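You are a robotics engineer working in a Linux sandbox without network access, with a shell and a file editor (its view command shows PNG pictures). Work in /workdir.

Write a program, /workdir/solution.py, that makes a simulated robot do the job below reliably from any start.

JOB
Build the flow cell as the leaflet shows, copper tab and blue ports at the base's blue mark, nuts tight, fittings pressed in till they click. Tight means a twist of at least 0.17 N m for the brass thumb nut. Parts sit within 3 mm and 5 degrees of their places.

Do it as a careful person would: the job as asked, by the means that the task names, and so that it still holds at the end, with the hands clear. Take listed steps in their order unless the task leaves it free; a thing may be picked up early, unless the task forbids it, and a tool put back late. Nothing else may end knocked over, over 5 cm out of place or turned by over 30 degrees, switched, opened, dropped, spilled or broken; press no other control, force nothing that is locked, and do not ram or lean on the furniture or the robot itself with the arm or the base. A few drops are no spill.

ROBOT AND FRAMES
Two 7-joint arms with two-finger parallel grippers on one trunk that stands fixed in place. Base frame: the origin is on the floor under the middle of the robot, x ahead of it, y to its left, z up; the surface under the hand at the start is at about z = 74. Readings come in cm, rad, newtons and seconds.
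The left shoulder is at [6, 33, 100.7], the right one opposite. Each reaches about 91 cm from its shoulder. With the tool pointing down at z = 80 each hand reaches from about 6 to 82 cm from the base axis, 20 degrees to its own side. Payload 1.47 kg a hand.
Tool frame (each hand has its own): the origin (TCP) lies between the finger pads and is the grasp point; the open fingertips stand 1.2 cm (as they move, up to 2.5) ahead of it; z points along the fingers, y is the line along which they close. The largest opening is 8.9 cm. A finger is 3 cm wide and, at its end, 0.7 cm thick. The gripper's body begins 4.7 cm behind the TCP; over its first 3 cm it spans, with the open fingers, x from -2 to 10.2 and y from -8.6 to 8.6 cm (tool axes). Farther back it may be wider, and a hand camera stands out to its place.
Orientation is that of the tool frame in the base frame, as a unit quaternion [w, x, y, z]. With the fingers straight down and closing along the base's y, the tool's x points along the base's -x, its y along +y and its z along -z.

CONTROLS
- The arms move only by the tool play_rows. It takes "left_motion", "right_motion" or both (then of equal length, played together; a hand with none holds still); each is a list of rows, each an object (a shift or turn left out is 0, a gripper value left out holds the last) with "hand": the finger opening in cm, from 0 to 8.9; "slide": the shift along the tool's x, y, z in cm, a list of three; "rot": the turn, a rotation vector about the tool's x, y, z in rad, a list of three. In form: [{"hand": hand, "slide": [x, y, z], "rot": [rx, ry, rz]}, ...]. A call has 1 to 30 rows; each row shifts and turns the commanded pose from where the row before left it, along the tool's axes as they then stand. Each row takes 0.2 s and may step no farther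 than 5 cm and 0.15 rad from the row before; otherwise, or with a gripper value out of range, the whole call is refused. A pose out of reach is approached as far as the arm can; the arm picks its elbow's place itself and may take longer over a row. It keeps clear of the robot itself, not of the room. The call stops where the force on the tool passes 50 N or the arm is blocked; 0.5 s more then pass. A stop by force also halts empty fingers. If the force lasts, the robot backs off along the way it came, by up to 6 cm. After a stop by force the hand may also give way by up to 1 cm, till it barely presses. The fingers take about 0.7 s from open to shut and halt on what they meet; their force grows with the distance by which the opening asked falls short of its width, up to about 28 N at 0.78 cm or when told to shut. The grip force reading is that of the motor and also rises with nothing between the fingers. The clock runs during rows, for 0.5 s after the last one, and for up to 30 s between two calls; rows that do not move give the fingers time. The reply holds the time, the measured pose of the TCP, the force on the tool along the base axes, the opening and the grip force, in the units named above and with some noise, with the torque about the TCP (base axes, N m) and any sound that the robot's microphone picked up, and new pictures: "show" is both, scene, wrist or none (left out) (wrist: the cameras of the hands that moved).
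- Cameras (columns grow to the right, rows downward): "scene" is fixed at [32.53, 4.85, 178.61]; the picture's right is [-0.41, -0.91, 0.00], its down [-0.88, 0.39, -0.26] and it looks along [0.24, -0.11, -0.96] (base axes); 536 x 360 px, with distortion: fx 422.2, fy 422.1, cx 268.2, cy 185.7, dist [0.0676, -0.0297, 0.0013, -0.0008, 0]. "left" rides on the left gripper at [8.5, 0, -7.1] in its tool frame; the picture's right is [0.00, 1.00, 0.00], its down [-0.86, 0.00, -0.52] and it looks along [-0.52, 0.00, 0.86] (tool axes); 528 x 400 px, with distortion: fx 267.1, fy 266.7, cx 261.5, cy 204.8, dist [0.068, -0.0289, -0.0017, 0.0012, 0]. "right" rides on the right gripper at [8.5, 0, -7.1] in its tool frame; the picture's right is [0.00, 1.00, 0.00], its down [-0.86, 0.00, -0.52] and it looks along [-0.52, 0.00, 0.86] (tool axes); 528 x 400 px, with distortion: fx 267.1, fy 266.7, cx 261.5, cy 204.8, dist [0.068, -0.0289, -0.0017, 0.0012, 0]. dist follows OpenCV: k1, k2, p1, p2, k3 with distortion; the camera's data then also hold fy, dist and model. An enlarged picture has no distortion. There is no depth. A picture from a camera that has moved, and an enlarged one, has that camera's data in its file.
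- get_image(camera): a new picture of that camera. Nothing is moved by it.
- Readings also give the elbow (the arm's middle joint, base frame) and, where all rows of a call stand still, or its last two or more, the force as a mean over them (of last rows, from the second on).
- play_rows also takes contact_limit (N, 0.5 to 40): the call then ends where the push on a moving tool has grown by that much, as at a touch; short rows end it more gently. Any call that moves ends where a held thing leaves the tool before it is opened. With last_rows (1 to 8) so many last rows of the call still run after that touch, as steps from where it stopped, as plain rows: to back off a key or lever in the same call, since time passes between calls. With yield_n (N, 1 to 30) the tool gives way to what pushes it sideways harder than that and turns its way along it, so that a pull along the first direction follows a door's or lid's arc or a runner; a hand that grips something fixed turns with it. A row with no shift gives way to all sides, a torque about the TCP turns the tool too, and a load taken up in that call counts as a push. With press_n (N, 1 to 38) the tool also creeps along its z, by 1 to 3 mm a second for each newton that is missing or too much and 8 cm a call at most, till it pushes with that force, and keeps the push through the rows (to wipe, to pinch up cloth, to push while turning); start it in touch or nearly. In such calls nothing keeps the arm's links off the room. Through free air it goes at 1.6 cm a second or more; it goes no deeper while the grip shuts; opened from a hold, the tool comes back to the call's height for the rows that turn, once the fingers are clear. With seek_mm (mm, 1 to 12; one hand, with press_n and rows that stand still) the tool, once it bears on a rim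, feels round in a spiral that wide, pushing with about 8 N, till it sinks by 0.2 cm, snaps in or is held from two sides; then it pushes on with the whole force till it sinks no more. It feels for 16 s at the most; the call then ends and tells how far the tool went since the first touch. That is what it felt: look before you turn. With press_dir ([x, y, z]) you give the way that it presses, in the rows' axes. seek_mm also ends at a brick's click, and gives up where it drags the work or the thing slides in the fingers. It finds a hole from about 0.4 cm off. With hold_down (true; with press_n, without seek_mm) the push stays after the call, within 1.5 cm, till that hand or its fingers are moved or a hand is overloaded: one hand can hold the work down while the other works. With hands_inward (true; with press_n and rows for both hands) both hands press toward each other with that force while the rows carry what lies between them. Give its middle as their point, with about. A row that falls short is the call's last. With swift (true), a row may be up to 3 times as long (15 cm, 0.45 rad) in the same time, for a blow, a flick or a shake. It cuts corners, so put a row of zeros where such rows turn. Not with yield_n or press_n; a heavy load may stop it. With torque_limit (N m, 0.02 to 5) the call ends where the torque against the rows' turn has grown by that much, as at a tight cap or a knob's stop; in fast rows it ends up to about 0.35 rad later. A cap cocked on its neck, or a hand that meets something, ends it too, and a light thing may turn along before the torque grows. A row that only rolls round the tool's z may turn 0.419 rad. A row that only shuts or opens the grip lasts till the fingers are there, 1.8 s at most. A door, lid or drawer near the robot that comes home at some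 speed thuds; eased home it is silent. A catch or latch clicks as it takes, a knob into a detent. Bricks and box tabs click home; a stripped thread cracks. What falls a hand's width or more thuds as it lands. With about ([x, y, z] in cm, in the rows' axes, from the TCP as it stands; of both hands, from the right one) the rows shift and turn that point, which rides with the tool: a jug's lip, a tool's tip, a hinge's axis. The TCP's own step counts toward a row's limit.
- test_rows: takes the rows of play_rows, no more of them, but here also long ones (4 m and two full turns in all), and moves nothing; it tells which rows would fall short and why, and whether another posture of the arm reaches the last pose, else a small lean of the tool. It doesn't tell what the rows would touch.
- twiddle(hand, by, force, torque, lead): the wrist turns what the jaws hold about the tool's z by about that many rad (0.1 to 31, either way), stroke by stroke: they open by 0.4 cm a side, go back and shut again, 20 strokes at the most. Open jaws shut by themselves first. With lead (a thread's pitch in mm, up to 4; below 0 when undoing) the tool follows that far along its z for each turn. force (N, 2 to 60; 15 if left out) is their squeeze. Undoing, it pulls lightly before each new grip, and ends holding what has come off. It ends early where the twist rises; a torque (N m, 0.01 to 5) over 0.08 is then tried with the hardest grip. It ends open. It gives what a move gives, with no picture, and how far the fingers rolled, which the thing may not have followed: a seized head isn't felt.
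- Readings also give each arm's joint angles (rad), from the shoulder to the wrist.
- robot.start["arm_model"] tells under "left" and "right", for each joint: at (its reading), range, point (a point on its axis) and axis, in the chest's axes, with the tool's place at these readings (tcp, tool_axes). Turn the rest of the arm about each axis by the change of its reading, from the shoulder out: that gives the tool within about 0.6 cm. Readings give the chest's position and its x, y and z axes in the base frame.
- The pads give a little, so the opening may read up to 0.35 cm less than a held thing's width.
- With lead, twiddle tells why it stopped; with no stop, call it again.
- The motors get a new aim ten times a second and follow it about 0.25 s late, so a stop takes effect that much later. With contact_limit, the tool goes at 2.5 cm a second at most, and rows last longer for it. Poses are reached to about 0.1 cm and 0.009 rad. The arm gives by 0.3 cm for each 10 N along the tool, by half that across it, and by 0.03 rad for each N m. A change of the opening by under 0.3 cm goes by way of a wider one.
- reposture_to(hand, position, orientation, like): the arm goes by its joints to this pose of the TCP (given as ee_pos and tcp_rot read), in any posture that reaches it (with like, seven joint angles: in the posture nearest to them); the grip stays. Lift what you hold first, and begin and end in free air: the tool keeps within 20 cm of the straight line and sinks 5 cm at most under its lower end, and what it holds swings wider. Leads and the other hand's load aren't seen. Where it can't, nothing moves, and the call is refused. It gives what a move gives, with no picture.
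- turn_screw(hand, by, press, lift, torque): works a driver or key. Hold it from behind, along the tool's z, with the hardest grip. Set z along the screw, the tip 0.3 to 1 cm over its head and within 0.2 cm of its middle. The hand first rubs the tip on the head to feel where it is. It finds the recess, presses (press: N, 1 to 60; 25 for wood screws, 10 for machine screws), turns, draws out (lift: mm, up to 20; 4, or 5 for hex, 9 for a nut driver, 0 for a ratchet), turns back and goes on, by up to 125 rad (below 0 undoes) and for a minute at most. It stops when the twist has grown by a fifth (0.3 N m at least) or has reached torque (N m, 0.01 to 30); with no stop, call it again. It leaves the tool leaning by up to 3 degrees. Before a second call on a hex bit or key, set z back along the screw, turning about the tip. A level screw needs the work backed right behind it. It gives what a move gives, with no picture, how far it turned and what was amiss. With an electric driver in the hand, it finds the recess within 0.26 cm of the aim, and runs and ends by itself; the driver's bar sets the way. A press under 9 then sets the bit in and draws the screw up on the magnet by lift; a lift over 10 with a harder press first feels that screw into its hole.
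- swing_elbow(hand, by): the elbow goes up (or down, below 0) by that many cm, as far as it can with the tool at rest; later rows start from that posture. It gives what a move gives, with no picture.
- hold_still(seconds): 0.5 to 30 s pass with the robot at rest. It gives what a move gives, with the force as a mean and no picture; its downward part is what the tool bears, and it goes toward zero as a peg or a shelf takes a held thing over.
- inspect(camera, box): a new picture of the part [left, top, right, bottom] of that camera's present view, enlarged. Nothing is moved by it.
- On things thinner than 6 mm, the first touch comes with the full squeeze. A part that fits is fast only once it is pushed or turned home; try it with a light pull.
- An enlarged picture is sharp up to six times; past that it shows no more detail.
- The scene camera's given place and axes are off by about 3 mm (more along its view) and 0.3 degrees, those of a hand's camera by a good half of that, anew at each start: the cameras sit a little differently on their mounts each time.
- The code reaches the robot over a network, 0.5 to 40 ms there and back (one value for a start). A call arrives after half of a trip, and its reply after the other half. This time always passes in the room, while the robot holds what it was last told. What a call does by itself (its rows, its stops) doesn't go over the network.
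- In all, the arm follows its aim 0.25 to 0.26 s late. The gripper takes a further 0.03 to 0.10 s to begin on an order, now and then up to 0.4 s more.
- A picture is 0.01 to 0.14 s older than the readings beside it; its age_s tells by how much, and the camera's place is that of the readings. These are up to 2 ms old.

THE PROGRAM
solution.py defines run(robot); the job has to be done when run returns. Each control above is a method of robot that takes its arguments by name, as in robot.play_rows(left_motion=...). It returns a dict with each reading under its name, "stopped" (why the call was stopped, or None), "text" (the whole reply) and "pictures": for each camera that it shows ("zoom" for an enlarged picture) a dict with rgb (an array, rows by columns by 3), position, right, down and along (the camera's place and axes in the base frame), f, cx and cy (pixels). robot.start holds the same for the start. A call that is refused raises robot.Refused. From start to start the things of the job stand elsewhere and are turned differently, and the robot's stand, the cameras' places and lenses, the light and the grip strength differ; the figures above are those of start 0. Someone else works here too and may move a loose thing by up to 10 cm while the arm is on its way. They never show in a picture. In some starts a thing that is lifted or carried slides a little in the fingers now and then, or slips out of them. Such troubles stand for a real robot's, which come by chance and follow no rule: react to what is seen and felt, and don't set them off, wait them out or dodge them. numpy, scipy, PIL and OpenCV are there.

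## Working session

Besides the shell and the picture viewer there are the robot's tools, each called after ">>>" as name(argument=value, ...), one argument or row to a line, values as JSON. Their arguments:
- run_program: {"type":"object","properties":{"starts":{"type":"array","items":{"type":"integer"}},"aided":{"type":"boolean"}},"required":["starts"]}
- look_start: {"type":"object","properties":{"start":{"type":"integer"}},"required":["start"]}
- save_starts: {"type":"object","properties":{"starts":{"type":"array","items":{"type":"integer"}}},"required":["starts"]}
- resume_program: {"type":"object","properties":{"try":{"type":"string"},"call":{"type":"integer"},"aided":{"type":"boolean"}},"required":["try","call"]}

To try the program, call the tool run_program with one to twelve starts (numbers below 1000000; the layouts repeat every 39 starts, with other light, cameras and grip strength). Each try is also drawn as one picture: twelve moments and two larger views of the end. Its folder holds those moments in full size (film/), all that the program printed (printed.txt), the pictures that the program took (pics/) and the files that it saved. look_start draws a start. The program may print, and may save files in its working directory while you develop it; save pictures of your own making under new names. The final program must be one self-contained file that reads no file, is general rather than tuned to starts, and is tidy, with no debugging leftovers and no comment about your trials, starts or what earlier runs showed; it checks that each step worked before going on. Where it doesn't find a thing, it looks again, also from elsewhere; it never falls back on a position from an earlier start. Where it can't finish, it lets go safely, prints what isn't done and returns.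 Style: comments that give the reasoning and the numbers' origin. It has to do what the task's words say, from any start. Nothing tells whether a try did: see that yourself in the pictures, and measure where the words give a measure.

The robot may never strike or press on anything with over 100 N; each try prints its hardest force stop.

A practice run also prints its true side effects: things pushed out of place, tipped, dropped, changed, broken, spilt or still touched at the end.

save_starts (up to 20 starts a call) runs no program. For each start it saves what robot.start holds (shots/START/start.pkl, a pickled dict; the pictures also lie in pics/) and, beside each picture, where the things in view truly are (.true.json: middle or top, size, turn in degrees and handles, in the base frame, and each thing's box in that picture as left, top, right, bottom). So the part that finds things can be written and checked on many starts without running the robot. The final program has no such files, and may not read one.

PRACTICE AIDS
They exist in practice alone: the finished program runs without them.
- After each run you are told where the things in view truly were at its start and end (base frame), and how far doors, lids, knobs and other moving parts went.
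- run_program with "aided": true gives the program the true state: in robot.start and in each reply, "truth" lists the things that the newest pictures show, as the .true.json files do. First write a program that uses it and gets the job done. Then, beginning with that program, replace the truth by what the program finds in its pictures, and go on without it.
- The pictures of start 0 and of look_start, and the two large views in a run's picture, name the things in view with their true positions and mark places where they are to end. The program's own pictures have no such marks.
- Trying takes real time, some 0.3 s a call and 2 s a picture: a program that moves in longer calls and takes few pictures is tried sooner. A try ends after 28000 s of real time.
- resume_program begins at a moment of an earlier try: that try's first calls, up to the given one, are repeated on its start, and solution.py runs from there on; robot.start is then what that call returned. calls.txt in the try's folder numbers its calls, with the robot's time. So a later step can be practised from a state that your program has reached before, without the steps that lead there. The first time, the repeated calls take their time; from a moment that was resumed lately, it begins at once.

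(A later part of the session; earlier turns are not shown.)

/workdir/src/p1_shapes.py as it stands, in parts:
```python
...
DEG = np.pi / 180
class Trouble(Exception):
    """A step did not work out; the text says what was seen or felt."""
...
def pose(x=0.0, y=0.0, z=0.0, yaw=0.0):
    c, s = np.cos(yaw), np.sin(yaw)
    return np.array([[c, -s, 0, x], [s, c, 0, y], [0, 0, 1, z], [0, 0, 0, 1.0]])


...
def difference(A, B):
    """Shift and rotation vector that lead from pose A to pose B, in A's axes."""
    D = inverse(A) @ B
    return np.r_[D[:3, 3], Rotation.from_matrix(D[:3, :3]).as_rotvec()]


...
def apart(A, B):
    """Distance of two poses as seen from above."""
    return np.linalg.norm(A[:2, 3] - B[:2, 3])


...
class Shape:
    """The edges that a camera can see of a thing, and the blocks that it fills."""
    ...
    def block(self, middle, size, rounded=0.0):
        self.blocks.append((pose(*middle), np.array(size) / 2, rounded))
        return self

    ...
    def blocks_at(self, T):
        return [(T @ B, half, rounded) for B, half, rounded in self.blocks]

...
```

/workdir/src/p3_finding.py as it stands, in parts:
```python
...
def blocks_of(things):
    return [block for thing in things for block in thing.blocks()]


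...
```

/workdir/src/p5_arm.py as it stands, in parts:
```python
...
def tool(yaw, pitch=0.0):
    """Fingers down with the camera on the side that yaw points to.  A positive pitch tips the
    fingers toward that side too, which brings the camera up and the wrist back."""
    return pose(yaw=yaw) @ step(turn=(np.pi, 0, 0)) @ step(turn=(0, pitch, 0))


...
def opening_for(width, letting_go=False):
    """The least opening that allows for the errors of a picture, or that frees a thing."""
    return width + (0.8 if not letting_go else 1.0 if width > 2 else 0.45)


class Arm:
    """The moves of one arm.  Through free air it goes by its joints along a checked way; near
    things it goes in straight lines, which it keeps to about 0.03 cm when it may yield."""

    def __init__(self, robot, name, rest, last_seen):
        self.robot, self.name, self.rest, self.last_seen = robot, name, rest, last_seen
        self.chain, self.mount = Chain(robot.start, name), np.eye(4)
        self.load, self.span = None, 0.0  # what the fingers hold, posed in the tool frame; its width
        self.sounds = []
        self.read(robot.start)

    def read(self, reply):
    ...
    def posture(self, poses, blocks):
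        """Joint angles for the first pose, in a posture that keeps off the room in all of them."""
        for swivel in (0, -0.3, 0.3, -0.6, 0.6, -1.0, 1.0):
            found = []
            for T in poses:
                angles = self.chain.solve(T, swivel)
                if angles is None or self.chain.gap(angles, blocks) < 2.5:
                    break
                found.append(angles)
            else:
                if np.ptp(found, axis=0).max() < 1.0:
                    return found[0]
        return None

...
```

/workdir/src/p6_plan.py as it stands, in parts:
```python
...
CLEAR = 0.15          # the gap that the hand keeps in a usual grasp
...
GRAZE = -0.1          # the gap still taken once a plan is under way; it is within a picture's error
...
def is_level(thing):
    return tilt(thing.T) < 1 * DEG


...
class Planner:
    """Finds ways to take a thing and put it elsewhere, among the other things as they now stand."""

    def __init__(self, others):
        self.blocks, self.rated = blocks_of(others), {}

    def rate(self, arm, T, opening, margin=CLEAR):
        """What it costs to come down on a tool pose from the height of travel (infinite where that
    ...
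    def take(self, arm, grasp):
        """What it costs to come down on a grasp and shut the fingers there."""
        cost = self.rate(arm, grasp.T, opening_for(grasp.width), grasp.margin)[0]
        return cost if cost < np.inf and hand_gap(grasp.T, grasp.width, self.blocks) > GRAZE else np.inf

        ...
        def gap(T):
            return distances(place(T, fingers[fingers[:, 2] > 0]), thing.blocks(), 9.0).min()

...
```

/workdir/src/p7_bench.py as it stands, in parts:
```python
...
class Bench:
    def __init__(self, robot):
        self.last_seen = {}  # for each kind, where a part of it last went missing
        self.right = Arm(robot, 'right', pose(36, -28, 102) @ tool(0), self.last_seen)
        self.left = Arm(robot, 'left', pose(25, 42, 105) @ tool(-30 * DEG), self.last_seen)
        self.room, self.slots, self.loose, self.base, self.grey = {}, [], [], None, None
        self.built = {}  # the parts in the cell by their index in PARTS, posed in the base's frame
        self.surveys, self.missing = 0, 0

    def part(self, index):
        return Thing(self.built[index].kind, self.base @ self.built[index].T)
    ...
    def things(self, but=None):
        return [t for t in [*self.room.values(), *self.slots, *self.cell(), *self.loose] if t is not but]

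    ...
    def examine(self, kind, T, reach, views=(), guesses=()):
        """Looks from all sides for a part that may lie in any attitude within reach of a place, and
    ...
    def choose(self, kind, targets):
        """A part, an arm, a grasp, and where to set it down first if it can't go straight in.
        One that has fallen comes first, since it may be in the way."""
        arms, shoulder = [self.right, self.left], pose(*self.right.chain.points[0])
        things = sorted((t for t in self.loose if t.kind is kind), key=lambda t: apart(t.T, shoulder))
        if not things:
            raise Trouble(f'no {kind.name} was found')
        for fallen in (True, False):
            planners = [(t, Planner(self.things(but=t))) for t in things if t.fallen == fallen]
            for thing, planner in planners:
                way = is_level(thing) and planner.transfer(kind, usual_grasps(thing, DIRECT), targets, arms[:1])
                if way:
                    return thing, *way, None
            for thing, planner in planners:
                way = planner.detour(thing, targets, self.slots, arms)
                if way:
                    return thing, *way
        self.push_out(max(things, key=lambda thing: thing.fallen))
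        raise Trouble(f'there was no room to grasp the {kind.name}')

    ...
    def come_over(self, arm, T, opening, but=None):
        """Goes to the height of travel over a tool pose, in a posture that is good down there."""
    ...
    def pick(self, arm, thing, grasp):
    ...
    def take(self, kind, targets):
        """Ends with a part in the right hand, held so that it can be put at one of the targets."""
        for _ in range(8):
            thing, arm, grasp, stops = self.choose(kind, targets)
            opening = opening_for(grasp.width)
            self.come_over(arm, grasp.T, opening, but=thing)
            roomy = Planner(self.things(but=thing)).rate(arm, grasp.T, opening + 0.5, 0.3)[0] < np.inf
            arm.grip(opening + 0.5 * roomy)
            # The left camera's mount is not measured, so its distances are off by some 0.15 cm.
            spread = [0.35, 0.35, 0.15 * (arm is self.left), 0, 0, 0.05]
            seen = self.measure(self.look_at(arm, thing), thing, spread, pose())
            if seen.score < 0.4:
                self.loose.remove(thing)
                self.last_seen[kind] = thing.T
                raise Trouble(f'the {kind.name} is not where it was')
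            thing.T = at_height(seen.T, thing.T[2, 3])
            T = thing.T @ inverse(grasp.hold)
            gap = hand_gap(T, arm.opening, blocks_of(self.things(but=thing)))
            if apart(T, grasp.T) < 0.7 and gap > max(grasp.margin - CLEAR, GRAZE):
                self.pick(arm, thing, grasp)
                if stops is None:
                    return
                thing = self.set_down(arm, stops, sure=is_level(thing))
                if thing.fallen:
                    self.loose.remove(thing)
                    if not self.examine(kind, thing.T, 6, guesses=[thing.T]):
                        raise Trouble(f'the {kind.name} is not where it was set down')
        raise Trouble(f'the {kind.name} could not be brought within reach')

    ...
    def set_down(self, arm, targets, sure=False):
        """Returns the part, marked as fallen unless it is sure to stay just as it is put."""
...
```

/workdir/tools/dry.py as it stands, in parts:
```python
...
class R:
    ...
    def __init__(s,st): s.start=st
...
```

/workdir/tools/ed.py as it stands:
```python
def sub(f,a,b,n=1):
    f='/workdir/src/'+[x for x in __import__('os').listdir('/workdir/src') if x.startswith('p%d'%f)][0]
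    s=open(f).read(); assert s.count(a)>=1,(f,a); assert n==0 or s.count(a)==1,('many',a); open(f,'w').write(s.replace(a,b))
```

```bash
cd /workdir; for s in 44 46 47 50 52 56; do echo == $s; grep -E "LIES|SHOVE|AFTER|PRINT|NOT SEEN|STRAY|CHOOSE|REFUSED" runs/029_start$s/log.txt | cut -c1-230; done
```

```text
== 44
[31 44s] CHOOSE blue fitting (75.28 -13.80 74.00 y0.0 t0.0)  right (75.14 -13.84 78.29 y15.0 t4.0) w1.3  direct cpu 10.5
[53 112s] STRAY blue fitting [ 51.5  -15.76  77.  ] 10 4 cpu 3 ('(51.61 -15.67 74.09 y0.0 t0.2) T0', '0.65', None)
[53 112s] LIES [-1.1   5.23  1.65] 0.0
[53 112s] SHOVE (51.60 -15.67 74.00 y0.0 t0.0) ['(48.85 -17.19 76.98 y43.7 t19.9)', '(49.25 -16.89 76.98 y43.7 t19.9)', '(57.46 -19.09 76.98 y43.7 t19.9)'] cpu 19
[90 224s] STRAY blue fitting [ 52.54 -18.78  74.64] 3 14 cpu 9 ('(52.58 -18.74 74.69 y22.1 t89.9) T90', '0.50', None)
[90 224s] AFTER [('blue fitting', array([-4.31,  7.45,  0.69]), 90)] (51.73 -10.33 74.00 y166.8 t0.0)
[90 224s] CHOOSE blue fitting (52.58 -18.74 74.69 y22.1 t89.9) fallen left (54.30 -18.56 77.27 y6.1 t35.0) w1.3 odd via (40.00 -21.65 74.63 y-0.0 t90.0) cpu 25.5
[91 256s]    REFUSED reposture_to it found no way there; nothing moved [ 54.3 -18.6  90. ] [ 0.95  0.69  0.    1.4  -0.72  0.86  1.48] [-0.42 -0.96 -0.01  2.53 -0.01  1.57 -0.95]
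[92 259s]    REFUSED reposture_to it found no way there; nothing moved [ 54.3 -18.6  90. ] [ 0.95  0.69  0.    1.4  -0.72  0.86  1.48] [ 0.24 -0.14  0.01  1.97 -0.36  1.21  0.26]
[93 260s]    REFUSED reposture_to it found no way there; nothing moved [ 54.3 -18.6  90. ] [ 0.95  0.69  0.    1.4  -0.72  0.86  1.48] [ 0.56  0.27  0.05  1.69 -0.55  1.04  0.88]
[94 261s]    REFUSED reposture_to it found no way there; nothing moved [ 54.3 -18.6  90. ] [ 0.95  0.69  0.    1.4  -0.72  0.86  1.48] [ 0.75  0.48  0.02  1.54 -0.63  0.95  1.18]
[94 261s] PRINT reposture_to was refused: it found no way there; nothing moved
[123 334s] STRAY blue fitting [ 52.6  -18.66  74.64] 3 14 cpu 9 ('(52.59 -18.76 74.70 y5.8 t89.7) T90', '0.51', None)
[123 334s] CHOOSE thumb nut (60.63 -32.19 74.00 y0.0 t0.0)  right (60.63 -32.19 76.80 y0.0 t0.0) w2.5  direct cpu 2.0
[145 385s] STRAY thumb nut [ 51.48 -16.36  74.6 ] 10 4 cpu 7 ('(51.65 -16.44 74.03 y-0.0 t1.4) T1', '0.64', 'truth d [-0.13 -0.06 -0.03] yaw 121.0 tilt 0')
[145 385s] LIES [-1.29  5.97  1.05] 0.0
[145 385s] SHOVE (51.63 -16.44 74.00 y-0.0 t0.0) None cpu 17
[173 481s] STRAY thumb nut [ 51.53 -16.42  74.  ] 3 14 cpu 12 ('(51.62 -16.44 74.05 y119.7 t1.0) T1', '0.64', 'truth d [-0.1  -0.06 -0.05] yaw 121.0 tilt 0')
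[181 507s] STRAY blue fitting [ 52.51 -18.69  74.64] 3 14 cpu 8 ('(52.59 -18.75 74.76 y74.7 t89.9) T90', '0.52', None)
[181 507s] AFTER [('thumb nut', array([-1.26,  5.97,  1.05]), 0), ('blue fitting', array([-4.31,  7.45,  0.76]), 90)] (51.75 -10.34 74.00 y166.7 t0.0)
[181 507s] CHOOSE thumb nut (51.60 -16.44 74.00 y119.7 t0.0) fallen right (51.41 -17.12 77.13 y74.7 t45.0) w2.5  via (40.00 -16.00 74.00 y0.0 t0.0) cpu 7.7
[193 544s] PRINT the thumb nut is no longer in the right hand
[225 622s] STRAY gasket [53.68  6.84 75.5 ] 3 14 cpu 16 ('(53.69 6.87 75.60 y-4.1 t0.6) T1', '0.57', 'truth d [-0.09 -0.07 -0.15] yaw -4.0 tilt 0')
[233 653s] STRAY thumb nut [ 39.27 -15.19  75.22] 3 14 cpu 12 ('(39.34 -15.12 75.32 y-110.4 t89.8) T90', '0.62', 'truth d [-0.03  0.02 -0.02] yaw -179.0 tilt 90')
[241 680s] STRAY blue fitting [ 52.57 -18.8   74.64] 3 14 cpu 9 ('(52.57 -18.76 74.74 y-178.7 t88.8) T91', '0.55', None)
[241 680s] CHOOSE red fitting (65.94 -32.77 74.00 y0.0 t0.0)  right (65.94 -32.77 78.30 y0.0 t0.0) w1.3  direct cpu 1.7
[263 728s] STRAY red fitting [ 50.43 -15.53  77.  ] 10 4 cpu 5 ('(50.52 -15.39 74.11 y0.0 t0.4) T0', '0.69', None)
[263 728s] LIES [0.03 5.2  1.65] 0.0
[263 728s] SHOVE (50.52 -15.41 74.00 y0.0 t0.0) None cpu 20
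[291 824s] STRAY gasket [53.59  6.86 75.5 ] 3 14 cpu 17 ('(53.67 6.87 75.49 y-4.0 t0.1) T0', '0.49', 'truth d [-0.07 -0.07 -0.04] yaw -4.0 tilt 0')
[299 854s] STRAY thumb nut [ 39.36 -15.16  75.22] 3 14 cpu 12 ('(39.34 -15.12 75.33 y-88.9 t88.7) T89', '0.61', 'truth d [-0.04  0.02 -0.05] yaw -179.0 tilt 90')
[307 881s] STRAY red fitting [ 50.51 -15.45  74.  ] 3 14 cpu 8 ('(50.53 -15.42 74.09 y-0.1 t0.6) T1', '0.66', None)
[312 900s] PRINT sim 900 s, real 1609 s, cpu 478 s
== 46
[31 45s] CHOOSE blue fitting (62.21 -32.61 74.00 y0.0 t0.0)  right (62.21 -32.61 78.30 y0.0 t0.0) w1.3  direct cpu 1.5
[53 114s] STRAY blue fitting [ 56.97 -15.11  77.  ] 10 4 cpu 3 ('(57.05 -15.09 74.04 y-0.0 t0.1) T0', '0.71', None)
[53 114s] LIES [-0.72  5.37  1.65] 0.0
[53 114s] SHOVE (57.05 -15.09 74.00 y-0.0 t0.0) ['(55.98 -17.48 76.84 y-57.2 t11.3)', '(56.41 -17.23 76.84 y-57.2 t11.3)', '(64.14 -15.16 76.84 y-57.2 t11.3)'] cpu 21
[90 223s] STRAY blue fitting [ 61.39 -12.54  74.64] 3 14 cpu 9 ('(61.36 -12.51 74.66 y-17.2 t89.6) T90', '0.63', None)
[90 223s] AFTER [('blue fitting', array([-6.52,  7.31,  0.67]), 90)] (53.28 -11.19 74.00 y-143.5 t0.0)
[90 223s] CHOOSE blue fitting (61.36 -12.51 74.66 y-17.2 t89.6) fallen right (62.87 -13.19 76.64 y-24.3 t0.0) w1.3  via (56.00 -18.35 74.63 y180.0 t90.0) cpu 17.1
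[115 291s] STRAY blue fitting [ 54.83 -18.83  74.63] 6 4 cpu 3 ('(54.82 -18.87 74.64 y-43.4 t89.6) T90', '0.72', None)
[115 291s] CHOOSE blue fitting (54.82 -18.87 74.64 y-43.4 t89.6) fallen right (56.91 -20.94 76.78 y135.1 t55.0) w1.3  via (56.00 -20.00 74.00 y0.0 t0.0) cpu 2.1
[140 344s] STRAY blue fitting [ 56. -20.  74.] 6 4 cpu 3 ('(56.08 -19.98 74.06 y-0.0 t0.3) T0', '0.72', None)
[140 344s] CHOOSE blue fitting (56.08 -19.97 74.00 y-0.0 t0.0) fallen right (56.08 -19.97 78.30 y-0.0 t0.0) w1.3  direct cpu 1.3
[156 381s] CHOOSE thumb nut (55.67 -40.64 74.00 y0.0 t0.0)  right (55.78 -40.58 76.90 y30.0 t4.0) w2.5  direct cpu 4.1
[178 424s] STRAY thumb nut [ 57.5  -15.44  74.6 ] 10 4 cpu 7 ('(57.51 -15.60 73.99 y120.7 t2.6) T3', '0.73', 'truth d [0.01 0.07 0.01] yaw -85.0 tilt 0')
[178 424s] LIES [-0.78  6.01  1.05] 0.0
[178 424s] SHOVE (57.49 -15.56 74.00 y120.7 t0.0) ['(60.19 -14.75 76.74 y-56.4 t6.5)', '(59.83 -15.09 76.74 y-56.4 t6.5)', '(55.58 -22.46 76.74 y-56.4 t6.5)'] cpu 18
[215 537s] STRAY thumb nut [ 55.46 -16.52  74.  ] 3 14 cpu 13 ('(55.47 -16.49 73.99 y118.9 t0.4) T0', '0.75', 'truth d [-0.07 -0.    0.01] yaw -107.0 tilt 0')
[215 537s] AFTER [('thumb nut', array([1.39, 5.57, 1.05]), 0)] (53.27 -11.19 74.00 y-143.5 t0.0)
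[215 537s] CHOOSE thumb nut (55.47 -16.50 74.00 y118.9 t0.0) fallen right (55.71 -16.93 77.56 y-61.1 t35.0) w2.5 odd via (56.00 -24.00 74.00 y0.0 t0.0) cpu 27.2
[231 594s] CHOOSE thumb nut (56.00 -24.00 74.00 y-150.0 t0.0)  right (56.00 -24.00 76.80 y15.0 t0.0) w2.5  direct cpu 1.6
[247 629s] CHOOSE red fitting (71.31 -26.74 74.70 y0.0 t0.0)  right (71.31 -26.74 79.00 y0.0 t0.0) w1.3  direct cpu 1.7
[269 668s] STRAY red fitting [ 55.43 -16.23  77.  ] 10 4 cpu 3 ('(55.50 -16.17 74.05 y0.0 t0.5) T0', '0.68', None)
[269 668s] LIES [1.16 5.33 1.65] 0.0
[269 668s] SHOVE (55.51 -16.17 74.00 y0.0 t0.0) ['(57.81 -15.75 76.74 y-56.4 t6.5)', '(57.44 -16.09 76.74 y-56.4 t6.5)', '(53.69 -22.59 76.74 y-56.4 t6.5)'] cpu 20
[306 778s] STRAY red fitting [ 54.79 -16.73  74.64] 3 14 cpu 8 ('(54.79 -16.73 74.64 y-158.5 t89.2) T89', '0.62', None)
[306 778s] AFTER [('red fitting', array([3.73, 5.32, 0.66]), 89)] (53.28 -11.19 74.00 y-143.5 t0.0)
[306 778s] CHOOSE red fitting (54.79 -16.73 74.64 y-158.5 t89.2) fallen right (53.91 -18.57 76.56 y-55.0 t0.8) w3.6 odd via (45.17 -17.17 74.63 y-135.0 t90.0) cpu 22.6
[331 852s] STRAY red fitting [ 45.17 -17.17  74.63] 6 4 cpu 3 ('(45.09 -17.03 74.64 y134.1 t89.6) T90', '0.69', None)
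[331 852s] CHOOSE red fitting (45.09 -17.03 74.64 y134.1 t89.6) fallen right (43.03 -14.94 76.78 y-45.4 t55.0) w1.3  via (44.00 -16.00 74.00 y0.0 t0.0) cpu 2.7
[353 900s] PRINT sim 900 s, real 1538 s, cpu 395 s
== 47
[33 47s] CHOOSE blue fitting (68.44 -33.04 74.70 y0.0 t0.0)  right (68.44 -33.04 79.00 y0.0 t0.0) w1.3  direct cpu 1.6
[55 117s] STRAY blue fitting [64.57 -4.86 77.  ] 10 4 cpu 3 ('(64.56 -4.98 74.07 y0.0 t0.4) T0', '0.72', None)
[55 117s] LIES [ 0.25 -5.25  1.65] 0.0
[55 117s] SHOVE (64.56 -4.96 74.00 y0.0 t0.0) ['(65.50 -2.90 76.79 y-27.8 t8.7)', '(65.05 -3.11 76.79 y-27.8 t8.7)', '(56.84 -5.31 76.79 y-27.8 t8.7)'] cpu 21
[92 230s] STRAY titanium anode [44.53 23.07 75.5 ] 3 14 cpu 13 None
[100 258s] STRAY blue fitting [60.12 -6.63 74.64] 3 14 cpu 9 ('(60.06 -6.56 74.66 y-109.3 t89.6) T90', '0.63', None)
[108 280s] STRAY titanium anode [44.53 23.07 75.5 ] 70 14 cpu 17 None
[108 280s] PRINT a titanium anode is not seen
[128 320s] STRAY titanium anode [65.3  21.47 75.5 ] 3 10 cpu 11 ('(65.31 21.49 75.46 y-4.5 t0.9) T1', '0.86', 'truth d [ 1.19 -0.09 -0.01] yaw -5.0 tilt 0')
[136 364s] STRAY blue fitting [60.12 -6.59 74.64] 3 14 cpu 9 ('(60.06 -6.56 74.67 y-122.8 t89.9) T90', '0.65', None)
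[136 364s] CHOOSE thumb nut (47.84 -32.63 74.00 y0.0 t0.0)  right (47.84 -32.63 76.80 y0.0 t0.0) w2.5  direct cpu 1.2
[158 416s] STRAY thumb nut [63.46 -4.94 74.6 ] 10 4 cpu 4 ('(63.65 -4.93 74.02 y-60.4 t3.3) T3', '0.76', 'truth d [-0.02  0.09 -0.02] yaw 84.0 tilt 0')
[158 416s] LIES [ 0.96 -5.89  1.05] 0.0
[158 416s] SHOVE (63.62 -4.88 74.00 y-60.4 t0.0) ['(65.21 -2.52 76.79 y-27.8 t8.7)', '(64.76 -2.73 76.79 y-27.8 t8.7)', '(55.26 -2.73 76.79 y-27.8 t8.7)'] cpu 19
[188 485s] STRAY titanium anode [65.3  21.47 75.5 ] 3 10 cpu 10 ('(65.31 21.51 75.38 y-4.6 t0.8) T1', '0.87', 'truth d [ 1.19 -0.11  0.07] yaw -5.0 tilt 0')
[196 529s] STRAY thumb nut [62.9  -5.61 74.  ] 3 14 cpu 12 ('(62.94 -5.61 74.04 y-58.5 t2.1) T2', '0.79', 'truth d [-0.12  0.09 -0.04] yaw 95.0 tilt 0')
[204 555s] STRAY blue fitting [60.11 -6.62 74.64] 3 14 cpu 9 ('(60.05 -6.55 74.64 y-114.1 t89.3) T89', '0.65', None)
[204 555s] AFTER [('titanium anode', array([-15.94, -26.22,   1.65]), 0), ('thumb nut', array([ 1.96, -5.73,  1.05]), 0), ('blue fitting', array([ 6.24, -5.77,  0.66]), 89)] (67.87 -9.07 74.00 y-143.9 t0.0)
[204 555s] CHOOSE thumb nut (62.91 -5.59 74.00 y-58.5 t0.0) fallen right (62.54 -4.99 77.13 y-58.5 t45.0) w2.5  via (56.00 -4.00 74.00 y0.0 t0.0) cpu 8.9
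[222 605s] CHOOSE thumb nut (52.16 -21.94 74.00 y0.0 t0.0)  right (52.16 -21.94 76.80 y15.0 t0.0) w2.5  direct cpu 1.2
[238 641s] CHOOSE red fitting (68.67 -28.54 74.70 y0.0 t0.0)  right (68.67 -28.54 79.00 y0.0 t0.0) w1.3  direct cpu 1.3
[260 678s] STRAY red fitting [66.01 -3.82 77.  ] 10 4 cpu 3 ('(66.08 -4.00 74.08 y0.1 t0.6) T1', '0.77', None)
[260 678s] LIES [-1.54 -5.17  1.65] 0.0
[260 678s] SHOVE (66.07 -3.98 74.00 y0.1 t0.0) ['(66.59 -1.57 76.95 y-74.9 t27.0)', '(66.14 -1.80 76.95 y-74.9 t27.0)', '(62.14 -1.80 76.95 y-74.9 t27.0)'] cpu 24
[297 792s] STRAY red fitting [65.08 -4.73 74.64] 3 14 cpu 8 ('(65.05 -4.68 74.69 y-137.5 t89.2) T89', '0.70', None)
[297 792s] AFTER [('red fitting', array([ 1.34, -5.08,  0.71]), 89)] (67.87 -9.06 74.00 y-143.9 t0.0)
[297 792s] CHOOSE red fitting (65.05 -4.68 74.69 y-137.5 t89.2) fallen right (63.05 -5.06 76.79 y-49.8 t0.8) w3.6 odd via (46.35 -24.00 74.63 y-90.0 t90.0) cpu 19.6
[302 828s] PRINT the right hand met something on its way down
[332 902s] PRINT sim 902 s, real 1623 s, cpu 458 s
== 50
[31 47s] CHOOSE blue fitting (52.65 -33.63 74.00 y0.0 t0.0)  right (52.65 -33.63 78.30 y0.0 t0.0) w1.3  direct cpu 1.4
[53 116s] STRAY blue fitting [ 65.9  -14.46  77.  ] 10 4 cpu 5 ('(65.93 -14.51 74.03 y-0.1 t0.3) T0', '0.76', None)
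[53 116s] LIES [-0.66  5.37  1.65] 0.0
[53 116s] SHOVE (65.93 -14.51 74.00 y-0.1 t0.0) ['(67.93 -16.81 76.99 y-115.1 t45.4)', '(67.44 -16.93 76.99 y-115.1 t45.4)', '(61.65 -18.48 76.99 y-115.1 t45.4)'] cpu 22
[90 237s] STRAY blue fitting [ 64.73 -14.05  74.64] 3 14 cpu 9 ('(64.72 -14.08 74.66 y-135.9 t88.7) T89', '0.64', None)
[90 237s] AFTER [('blue fitting', array([2.27, 5.55, 0.69]), 89)] (67.40 -9.31 74.00 y157.2 t0.0)
[90 237s] CHOOSE blue fitting (64.72 -14.08 74.66 y-135.9 t88.7) fallen right (62.86 -14.12 76.96 y69.7 t45.0) w3.6 odd via (46.35 -20.00 74.64 y-90.0 t90.0) cpu 20.1
[98 279s] PRINT the blue fitting is no longer in the right hand
[130 359s] STRAY blue fitting [ 64.58 -13.97  74.64] 3 14 cpu 9 ('(64.59 -13.94 74.63 y121.4 t88.3) T88', '0.61', None)
[130 359s] CHOOSE thumb nut (54.23 -22.53 74.00 y0.0 t0.0)  right (54.23 -22.53 76.80 y15.0 t0.0) w2.5  direct cpu 1.6
[152 410s] STRAY thumb nut [ 66.35 -15.26  74.6 ] 10 4 cpu 7 ('(66.75 -16.33 74.42 y-59.6 t40.1) T40', '0.79', 'truth d [-0.09 -0.02  0.07] yaw 31.0 tilt 42')
[152 410s] LIES [-1.57  6.34  1.22] 40.06115558893337
[152 410s] SHOVE (66.75 -16.33 74.42 y-59.6 t40.1) ['(68.64 -17.64 76.99 y21.4 t27.6)', '(68.14 -17.66 76.99 y21.4 t27.6)', '(58.48 -20.25 76.99 y21.4 t27.6)'] cpu 22
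[190 535s] STRAY thumb nut [ 65.04 -15.69  74.  ] 3 14 cpu 12 ('(65.10 -15.76 73.99 y-58.8 t3.1) T3', '0.68', 'truth d [-0.07  0.03  0.01] yaw 5.0 tilt 0')
[198 562s] STRAY blue fitting [ 64.65 -13.85  74.64] 3 14 cpu 8 ('(64.57 -13.94 74.63 y125.3 t89.6) T90', '0.60', None)
[198 562s] AFTER [('thumb nut', array([-0.31,  6.83,  1.05]), 0), ('blue fitting', array([2.46, 5.12, 0.65]), 90)] (67.40 -9.31 74.00 y157.3 t0.0)
[198 562s] CHOOSE thumb nut (65.06 -15.72 74.00 y-58.8 t0.0) fallen right (65.07 -16.17 77.12 y91.2 t16.0) w2.5  via (56.00 -20.00 74.00 y0.0 t0.0) cpu 7.0
[214 609s] CHOOSE thumb nut (56.53 -29.18 74.00 y0.0 t0.0)  right (56.53 -29.18 76.80 y0.0 t0.0) w2.5  direct cpu 1.4
[230 642s] CHOOSE red fitting (76.51 -38.61 74.00 y0.0 t0.0)  right (76.37 -38.57 78.29 y-15.0 t4.0) w1.3  direct cpu 4.4
[254 687s] STRAY red fitting [ 66.74 -14.81  77.  ] 10 4 cpu 5 ('(66.81 -14.91 74.07 y120.4 t1.1) T1', '0.75', None)
[254 687s] LIES [-1.59  5.4   1.65] 0.0
[254 687s] SHOVE (66.79 -14.90 74.00 y120.4 t0.0) ['(68.45 -17.27 77.04 y-95.0 t33.3)', '(67.95 -17.22 77.04 y-95.0 t33.3)', '(59.45 -17.22 77.04 y-95.0 t33.3)'] cpu 23
[291 809s] STRAY red fitting [ 65.18 -14.88  74.64] 3 14 cpu 9 ('(65.16 -14.94 74.68 y-176.1 t88.9) T89', '0.61', None)
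[291 809s] AFTER [('red fitting', array([1.46, 6.62, 0.71]), 89)] (67.41 -9.31 74.00 y157.2 t0.0)
[291 809s] CHOOSE red fitting (65.16 -14.94 74.68 y-176.1 t88.9) fallen right (63.34 -15.84 76.62 y-93.3 t1.1) w3.6 odd via (46.35 -20.00 74.63 y-90.0 t90.0) cpu 18.3
[316 880s] STRAY red fitting [ 48.   -18.35  74.63] 6 4 cpu 3 ('(48.65 -18.27 74.69 y-82.2 t89.8) T90', '0.59', None)
[316 880s] CHOOSE red fitting (48.65 -18.27 74.69 y-82.2 t89.8) fallen right (48.63 -21.22 76.82 y89.6 t55.0) w1.3  via (48.00 -20.00 74.00 y0.0 t0.0) cpu 2.6
[325 901s] PRINT sim 901 s, real 1592 s, cpu 420 s
== 52
[33 47s] CHOOSE blue fitting (75.45 -21.29 74.00 y0.0 t0.0)  right (75.35 -21.39 78.29 y45.0 t4.0) w1.3  direct cpu 5.7
[55 115s] STRAY blue fitting [ 62.61 -16.    77.  ] 10 4 cpu 3 ('(62.53 -15.88 74.06 y-0.1 t0.3) T0', '0.75', None)
[55 115s] LIES [-0.97 -5.19  1.65] 0.0
[55 115s] SHOVE (62.52 -15.88 74.00 y-0.1 t0.0) ['(64.54 -17.03 76.99 y82.9 t26.2)', '(64.07 -17.19 76.99 y82.9 t26.2)', '(55.84 -21.94 76.99 y82.9 t26.2)'] cpu 19
[93 234s] STRAY blue fitting [ 56.06 -22.8   74.64] 3 14 cpu 9 ('(56.07 -22.88 74.64 y172.3 t89.1) T89', '0.70', None)
[93 234s] AFTER [('blue fitting', array([-11.21,  -7.8 ,   0.66]), 89)] (61.12 -10.80 74.00 y25.9 t0.0)
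[93 234s] CHOOSE blue fitting (56.07 -22.88 74.64 y172.3 t89.1) fallen right (54.43 -22.70 76.63 y-6.2 t0.0) w1.3  via (48.00 -21.65 74.63 y-180.0 t90.0) cpu 13.1
[118 297s] STRAY blue fitting [ 49.17 -18.83  74.63] 6 4 cpu 3 ('(49.12 -18.76 74.62 y-139.6 t89.4) T89', '0.70', None)
[118 297s] CHOOSE blue fitting (49.12 -18.76 74.62 y-139.6 t89.4) fallen right (47.03 -20.83 76.77 y44.6 t55.0) w1.3  via (48.00 -20.00 74.00 y0.0 t0.0) cpu 2.8
[143 350s] STRAY blue fitting [ 48. -20.  74.] 6 4 cpu 3 ('(48.02 -20.04 74.05 y0.0 t0.4) T0', '0.77', None)
[143 350s] CHOOSE blue fitting (48.01 -20.02 74.00 y0.0 t0.0) fallen right (48.01 -20.02 78.30 y15.0 t0.0) w1.3  direct cpu 1.3
[159 384s] CHOOSE thumb nut (51.21 -25.68 74.00 y0.0 t0.0)  right (51.21 -25.68 76.80 y15.0 t0.0) w2.5  direct cpu 1.7
[181 426s] STRAY thumb nut [ 65.42 -15.3   74.6 ] 10 4 cpu 7 ('(65.74 -15.97 73.99 y0.0 t1.4) T1', '0.76', 'truth d [-0.02 -0.05  0.01] yaw -178.0 tilt 0')
[181 426s] LIES [ 1.89 -6.64  1.05] 0.0
[181 426s] SHOVE (65.72 -15.95 74.00 y0.0 t0.0) ['(62.28 -17.17 76.87 y173.5 t20.9)', '(62.78 -17.14 76.87 y173.5 t20.9)', '(68.78 -17.14 76.87 y173.5 t20.9)'] cpu 18
[220 546s] STRAY thumb nut [ 69.6  -14.52  74.  ] 3 14 cpu 12 ('(69.66 -14.56 74.02 y-58.7 t2.5) T2', '0.76', 'truth d [-0.03 -0.06 -0.02] yaw -156.0 tilt 0')
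[220 546s] AFTER [('thumb nut', array([ 6.02, -7.07,  1.05]), 0)] (61.12 -10.80 74.00 y25.9 t0.0)
[220 546s] CHOOSE thumb nut (69.62 -14.53 74.00 y-58.7 t0.0) fallen right (69.62 -14.53 76.80 y-43.7 t0.0) w2.5  direct cpu 0.8
[236 593s] CHOOSE red fitting (67.18 -27.17 74.70 y0.0 t0.0)  right (67.18 -27.17 79.00 y0.0 t0.0) w1.3  direct cpu 1.2
[258 628s] STRAY red fitting [ 63.63 -15.51  77.  ] 10 4 cpu 3 ('(63.71 -15.50 74.06 y0.0 t0.9) T1', '0.71', None)
[258 628s] LIES [ 0.27 -5.33  1.65] 0.0
[258 628s] SHOVE (63.70 -15.48 74.00 y0.0 t0.0) ['(62.62 -17.87 76.84 y-57.2 t11.3)', '(63.06 -17.63 76.84 y-57.2 t11.3)', '(72.23 -15.17 76.84 y-57.2 t11.3)'] cpu 17
[296 741s] STRAY red fitting [ 66.74 -14.01  74.64] 3 14 cpu 9 ('(66.73 -13.99 74.66 y16.1 t89.4) T89', '0.71', None)
[296 741s] AFTER [('red fitting', array([ 5.27, -5.55,  0.67]), 89)] (61.13 -10.80 74.00 y25.9 t0.0)
[296 741s] CHOOSE red fitting (66.73 -13.99 74.66 y16.1 t89.4) fallen right (68.72 -14.39 76.95 y108.7 t55.0) w3.6 odd via (48.00 -25.65 74.65 y-0.0 t90.0) cpu 16.5
[321 811s] STRAY red fitting [ 48.   -25.65  74.65] 6 4 cpu 3 ('(48.10 -25.62 74.65 y92.5 t89.4) T89', '0.65', None)
[321 811s] CHOOSE red fitting (48.10 -25.62 74.65 y92.5 t89.4) fallen right (47.99 -22.68 76.80 y-87.9 t55.0) w1.3  via (48.00 -24.00 74.00 y0.0 t0.0) cpu 3.4
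[346 862s] STRAY red fitting [ 48. -24.  74.] 6 4 cpu 3 ('(47.98 -24.08 74.06 y0.0 t0.5) T1', '0.77', None)
[346 862s] CHOOSE red fitting (47.97 -24.06 74.00 y0.0 t0.0) fallen right (47.97 -24.06 78.30 y15.0 t0.0) w1.3  direct cpu 1.4
[363 900s] PRINT Not done: part 1 (copper cathode); part 2 (gasket); part 3 (felt pad); part 4 (flow frame); part 5 (gasket); part 6 (membrane); part 7 (gasket); part 8 (flow frame); part 9 (gasket); part 10 (titanium anode); part
[363 900s] PRINT sim 900 s, real 1473 s, cpu 347 s
== 56
[31 44s] CHOOSE blue fitting (77.29 -20.59 74.00 y0.0 t0.0)  right (77.04 -20.73 78.28 y30.0 t8.0) w1.3  direct cpu 14.1
[53 112s] STRAY blue fitting [ 50.83 -15.78  77.  ] 10 4 cpu 3 ('(50.79 -15.82 74.04 y-0.0 t0.3) T0', '0.74', None)
[53 112s] LIES [-1.68 -5.39  1.65] 0.0
[53 112s] SHOVE (50.80 -15.82 74.00 y-0.0 t0.0) ['(52.80 -18.13 76.99 y-115.1 t45.4)', '(52.31 -18.25 76.99 y-115.1 t45.4)', '(47.55 -21.00 76.99 y-115.1 t45.4)'] cpu 19
[90 224s] STRAY blue fitting [ 49.89 -15.53  74.64] 3 14 cpu 9 ('(49.94 -15.49 74.69 y35.2 t89.9) T90', '0.63', None)
[90 224s] AFTER [('blue fitting', array([-4.24, -5.16,  0.69]), 90)] (53.57 -10.90 74.00 y-12.1 t0.0)
[90 224s] CHOOSE blue fitting (49.94 -15.49 74.69 y35.2 t89.9) fallen right (47.94 -15.98 76.97 y75.3 t55.0) w3.6 odd via (46.35 -24.00 74.63 y90.0 t90.0) cpu 15.2
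[98 264s]    REFUSED reposture_to it found no way there; nothing moved [ 48.2 -25.6  90. ] [ 0.14 -0.06  0.    2.32  0.12  0.88  1.63] [-0.04 -0.03  0.09  2.49  1.37  0.92 -2.29]
[116 298s] STRAY blue fitting [ 46.35 -24.    74.65] 6 4 cpu 3 ('(46.46 -24.30 74.66 y-2.6 t89.0) T89', '0.63', None)
[116 298s] CHOOSE blue fitting (46.46 -24.30 74.66 y-2.6 t89.0) fallen right (49.28 -24.39 77.07 y-1.9 t32.0) w1.3  via (48.00 -24.00 74.00 y0.0 t0.0) cpu 3.1
[141 350s] STRAY blue fitting [ 48. -24.  74.] 6 4 cpu 3 ('(48.12 -24.04 74.09 y0.0 t0.5) T1', '0.73', None)
[141 350s] CHOOSE blue fitting (48.11 -24.04 74.00 y0.0 t0.0) fallen right (48.11 -24.04 78.30 y15.0 t0.0) w1.3  direct cpu 1.2
[156 383s] CHOOSE thumb nut (53.62 -22.56 74.00 y0.0 t0.0)  right (53.62 -22.56 76.80 y15.0 t0.0) w2.5  direct cpu 1.6
[178 422s] STRAY thumb nut [ 53.48 -16.94  74.6 ] 10 4 cpu 8 ('(53.21 -16.94 75.27 y-31.2 t89.8) T90', '0.70', 'truth d [0.06 0.03 0.03] yaw 9.0 tilt 90')
[178 422s] LIES [ 1.3  -6.96  1.27] 89.75494080597524
[178 422s] SHOVE (53.21 -16.94 75.27 y-31.2 t89.8) ['(50.68 -17.48 76.85 y12.6 t34.1)', '(50.98 -17.88 76.85 y12.6 t34.1)', '(52.73 -20.91 76.85 y12.6 t34.1)'] cpu 18
[215 536s] STRAY thumb nut [ 54.6  -18.5   75.22] 3 14 cpu 12 ('(54.60 -18.48 75.18 y-46.3 t88.8) T89', '0.61', 'truth d [ 0.03  0.02 -0.  ] yaw 57.0 tilt 90')
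[215 536s] AFTER [('thumb nut', array([ 3.57, -7.55,  1.21]), 89)] (53.57 -10.93 74.00 y-12.1 t0.0)
[215 536s] CHOOSE thumb nut (54.60 -18.48 75.18 y-46.3 t88.8) fallen right (56.24 -19.55 77.00 y-33.2 t32.0) w2.5  via (52.00 -20.00 74.00 y0.0 t0.0) cpu 3.3
[223 564s] PRINT the thumb nut cannot be put down as it is held
[260 659s] STRAY thumb nut [ 50.85 -27.94  75.22] 3 14 cpu 12 ('(50.83 -27.98 75.27 y179.7 t89.6) T90', '0.61', 'truth d [ 0.07 -0.03 -0.06] yaw 90.0 tilt 90')
[260 659s] CHOOSE red fitting (63.29 -43.53 74.00 y0.0 t0.0)  right (63.29 -43.24 78.28 y90.0 t8.0) w1.3  direct cpu 1.1
[284 715s] STRAY red fitting [ 52.17 -16.04  77.  ] 10 4 cpu 3 ('(52.15 -16.05 74.06 y-0.0 t0.4) T0', '0.73', None)
[284 715s] LIES [-0.32 -5.34  1.65] 0.0
[284 715s] SHOVE (52.16 -16.05 74.00 y-0.0 t0.0) ['(53.75 -17.98 77.05 y21.4 t27.6)', '(53.25 -18.01 77.05 y21.4 t27.6)', '(48.92 -20.51 77.05 y21.4 t27.6)'] cpu 18
[321 827s] STRAY thumb nut [ 50.74 -27.95  75.22] 3 14 cpu 12 ('(50.83 -27.99 75.21 y149.9 t89.4) T89', '0.64', 'truth d [ 0.07 -0.01 -0.02] yaw 90.0 tilt 90')
[329 853s] STRAY red fitting [ 50.91 -16.78  74.64] 3 14 cpu 8 ('(50.94 -16.80 74.68 y-179.0 t89.1) T89', '0.66', None)
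[329 853s] AFTER [('thumb nut', array([  1.94, -17.06,   1.22]), 89), ('red fitting', array([-2.94, -6.65,  0.71]), 89)] (53.56 -10.90 74.00 y-12.1 t0.0)
[329 853s] CHOOSE red fitting (50.94 -16.80 74.68 y-179.0 t89.1) fallen right (48.59 -16.77 77.00 y-0.7 t45.0) w1.3  via (52.00 -18.35 74.63 y180.0 t90.0) cpu 15.9
[338 895s]    REFUSED reposture_to it found no way there; nothing moved [ 52.2 -25.8  88.4] [ 0.01  0.44 -0.    1.71  0.29  1.47 -2.02] [ 0.48 -0.13 -0.2   2.52 -1.51  0.37  1.55]
[340 901s] PRINT sim 901 s, real 1589 s, cpu 416 s
```

```bash
cd /workdir && cat > /tmp/e.py <<'E'
exec(open('/workdir/tools/ed.py').read())
sub(6,"""    def __init__(self, others):
        self.blocks, self.rated = blocks_of(others), {}
""","""    def __init__(self, others, failed=()):
        self.blocks, self.failed, self.rated = blocks_of(others), failed, {}
""")
sub(6,"""        \"\"\"What it costs to come down on a grasp and shut the fingers there.\"\"\"
        cost = self.rate(arm, grasp.T, opening_for(grasp.width), grasp.margin)[0]
""","""        \"\"\"What it costs to come down on a grasp and shut the fingers there.  A grasp much like one
        that has just failed is second best; after two failures it is out.\"\"\"
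        failures = sum(np.abs(difference(T, grasp.T) * [1, 1, 1, 4, 4, 4]).max() < 1 for T in self.failed)
        cost = self.rate(arm, grasp.T, opening_for(grasp.width), grasp.margin)[0] + (0, 4, np.inf)[min(failures, 2)]
""")
sub(7,"""        self.surveys, self.missing = 0, 0
""","""        self.surveys, self.missing = 0, 0
        self.failed = []  # the tool poses of the grasps that were tried since one last held
""")
sub(7,"Planner(self.things(but=t))) for t in things","Planner(self.things(but=t), self.failed)) for t in things")
sub(7,"""            opening = opening_for(grasp.width)
            self.come_over(arm, grasp.T, opening, but=thing)
""","""            opening = opening_for(grasp.width)
            self.failed.append(grasp.T)
            self.come_over(arm, grasp.T, opening, but=thing)
""")
sub(7,"""            if apart(T, grasp.T) < 0.7 and gap > max(grasp.margin - CLEAR, GRAZE):
                self.pick(arm, thing, grasp)
                if stops is None:
                    return
                thing = self.set_down(arm, stops, sure=is_level(thing))
                if thing.fallen:
                    self.loose.remove(thing)
                    if not self.examine(kind, thing.T, 6, guesses=[thing.T]):
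                        raise Trouble(f'the {kind.name} is not where it was set down')
""","""            if apart(T, grasp.T) > 0.7 or gap < max(grasp.margin - CLEAR, GRAZE):
                self.failed.pop()  # it was not tried; the part's true place calls for a new plan
                continue
            self.pick(arm, thing, grasp)
            self.failed.clear()
            if stops is None:
                return
            thing = self.set_down(arm, stops, sure=is_level(thing))
            if thing.fallen:
                self.loose.remove(thing)
                if not self.examine(kind, thing.T, 6, guesses=[thing.T]):
                    raise Trouble(f'the {kind.name} is not where it was set down')
""")
sub(5,"""    def __init__(self, robot, name, rest, last_seen):
        self.robot, self.name, self.rest, self.last_seen = robot, name, rest, last_seen
""","""    def __init__(self, robot, name, last_seen):
        self.robot, self.name, self.rest, self.last_seen = robot, name, REST[name], last_seen
        # While one arm works, the other hand waits at its place of rest; a box covers it to the wrist.
        waiting = REST['left' if name == 'right' else 'right']
        self.other_hand = Shape().block((2, 0, -14), (20, 18, 32)).blocks_at(waiting)
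""")
sub(5,"self.chain.gap(angles, blocks) < 2.5:","self.chain.gap(angles, blocks + self.other_hand) < 2.5:")
sub(5,"""class Arm:
""","""REST = {'right': pose(36, -28, 102) @ tool(0), 'left': pose(25, 42, 105) @ tool(-30 * DEG)}


class Arm:
""")
sub(7,"""        self.right = Arm(robot, 'right', pose(36, -28, 102) @ tool(0), self.last_seen)
        self.left = Arm(robot, 'left', pose(25, 42, 105) @ tool(-30 * DEG), self.last_seen)
""","""        self.right, self.left = Arm(robot, 'right', self.last_seen), Arm(robot, 'left', self.last_seen)
""")
E
python3 /tmp/e.py; cat tools/dry.py; awk '{ if (length($0)>112) c++ } END {print c}' src/*.py; awk '{ if (length($0)>119) print FILENAME": "FNR": "length($0) }' src/*.py
```

```text
exec(open('/workdir/tools/off.py').read())
class R:
    Refused=Exception
    def __init__(s,st): s.start=st
K = {k.name: k for k in (BASE, END_PLATE, HOLDER, LEAFLET, NUT, FELT, WALL, SLOT, APPARATUS, *PLATES, *FITTINGS.values())}
def setup(i):
    st=pickle.load(open(f'/workdir/shots/{i}/start.pkl','rb')); st.setdefault('stopped',None); st.setdefault('text','')
    job=Job(R(st)); kn=[Thing(K[n],T,s) for n,T,s in pickle.load(open(f'/workdir/data/known{i}.pkl','rb'))]
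    wanted=job.wanted()
    for t in sorted(kn,key=lambda t:-t.score):
        if t.kind is BASE: job.base=t.T
        elif t.kind in (WALL,LEAFLET,HOLDER): job.room[t.kind]=t
        elif t.kind in wanted: wanted.remove(t.kind); job.loose.append(t)
    _,tr=survey_views(i); b=[t for t in tr if t['name']=='cell base'][0]
    yaw=[v for k,v in b.items() if 'turn' in k or 'yaw' in k][0]
    if abs(wrap(heading(job.base)-yaw*DEG))>1: job.base=job.base@pose(yaw=np.pi)
    job.slots=[Thing(SLOT,at_height(t.T,TABLE)) for t in job.loose if t.kind in PLATES]
    fl=max(job.slots,key=lambda s:s.T[0,3]+s.T[1,3]); job.room[APPARATUS]=Thing(APPARATUS,pose(fl.T[0,3]-2.5+5.15,job.room[WALL].T[1,3]+78.2+3.4,TABLE))
    return job,wanted
def restore(job, st):
    K = {k.name: k for k in (BASE, END_PLATE, HOLDER, LEAFLET, NUT, FELT, WALL, SLOT, APPARATUS, *PLATES, *FITTINGS.values())}
    def f(L):
        out = [Thing(K[x[0]], x[1], x[2]) for x in L]
        for t, x in zip(out, L): t.fallen = len(x) > 3 and x[3]
        return out
    job.room = {t.kind: t for t in f(st['room'])}; job.slots = f(st['slots']); job.loose = f(st['loose']); job.built = dict(zip(st.get('keys', range(30)), f(st['built'])))
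    job.base, job.grey, job.right.mount, job.surveys = st['base'], st['grey'], st['mount'], 1
    job.turned = st.get('turned', {i: 38.0 for i in job.built}); job.tight = st.get('tight', len(job.built) > 15)
def at_step(run,stp,robot=R,file='states'):
    s=int(run.split('start')[1]); f=f'/workdir/shots/{s}/start.pkl'
    st=pickle.load(open(f if os.path.exists(f) else '/workdir/shots/0/start.pkl','rb')); st.setdefault('stopped',None); st.setdefault('text','')
    job=Job(robot(st)); S=pickle.load(open(f'/workdir/runs/{run}/{file}.pkl','rb'))[stp]; restore(job,S)
    job.right.chain.__dict__.update(S['chains'][0]); job.left.chain.__dict__.update(S['chains'][1]); job.S=S; return job
def ps(T): return f'({T[0,3]:.2f} {T[1,3]:.2f} {T[2,3]:.2f} y{heading(T)/DEG:.1f} t{min(tilt(T), np.pi-tilt(T))/DEG:.1f})'
import os
ONLY=eval(os.environ.get('ONLY','None'))
def describe(job,kind,targets):
    txt=''
    for _ in range(5):
        try: thing,arm,grasp,stop=job.choose(kind,targets)
        except Trouble as e:
            c=[t for t in job.loose if t.kind is kind]; txt+=' FAIL%s'%[t.T[:2,3].round().tolist() for t in c]
            if c: job.loose.remove(c[0])
            break
        job.loose.remove(thing); p=round((np.pi-tilt(grasp.T))/DEG)
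        if stop is None:
            if p: txt+=f' p{p}'
            break
        T=Planner(job.things()).put(arm,kind,grasp.hold,grasp.width,stop); new=Thing(kind,T); new.fallen=thing.fallen
        if kind.period and tilt(T)>0.1: new.T=pose(*T[:2,3],TABLE,heading(T))
        job.loose.append(new)
        txt+=f' {arm.name[0].upper()}{p}'+(f'odd{grasp.width:.1f}' if grasp.margin<0 else '')+'>'+('rail' if T[2,3]>75.2 and kind in PLATES and tilt(T)<0.1 else 'half' if tilt(T)>0.1 else 'bench')
    return txt
def dry(job):
    out=[]
    if rod_reach(job.base,job.right)>UPRIGHT_REACH+0.6:
        g=nearer_place(job.base,job.right,[*job.room.values(),*job.slots],job.loose); out.append('nudge %.1f/%.0f>%.1f'%(apart(g,job.base),wrap(heading(g)-heading(job.base))/DEG,rod_reach(g,job.right))); job.base=g
    for n,(kind,spot) in enumerate(PARTS):
        if n in job.built: continue
        if ONLY and n+1 not in ONLY:
            job.built[n]=Thing(kind,spot); c=[t for t in job.loose if t.kind is kind]; job.loose.remove(c[0]); continue
        txt=describe(job,kind,kind.alike(job.base@spot))
        if txt: out.append(f'{n+1}{kind.name[:4]}:'+txt)
        job.built[n]=Thing(kind,spot)
        if kind is NUT:
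            pl=Planner(job.things())
            if min(pl.rate(job.right,g.T,3.6,GRAZE)[0] for g in usual_grasps(job.part(n),[0]))==np.inf: out.append(f'{n+1} NOTURN')
    return out
if __name__=='__main__':
    for i in sys.argv[1:]:
        t=time.time(); job,w=(at_step(i,0),[]) if 'start' in i else setup(int(i))
        try: o=dry(job)
        except Trouble as e: o=['TROUBLE',str(e)]
        print(i,'%.0fs'%(time.time()-t),[k.name for k in w] or '',' | '.join(o),flush=True)
28
src/p4_strays.py: 51: 121
src/p4_strays.py: 127: 122
src/p6_plan.py: 272: 121
src/p7_bench.py: 196: 121
```

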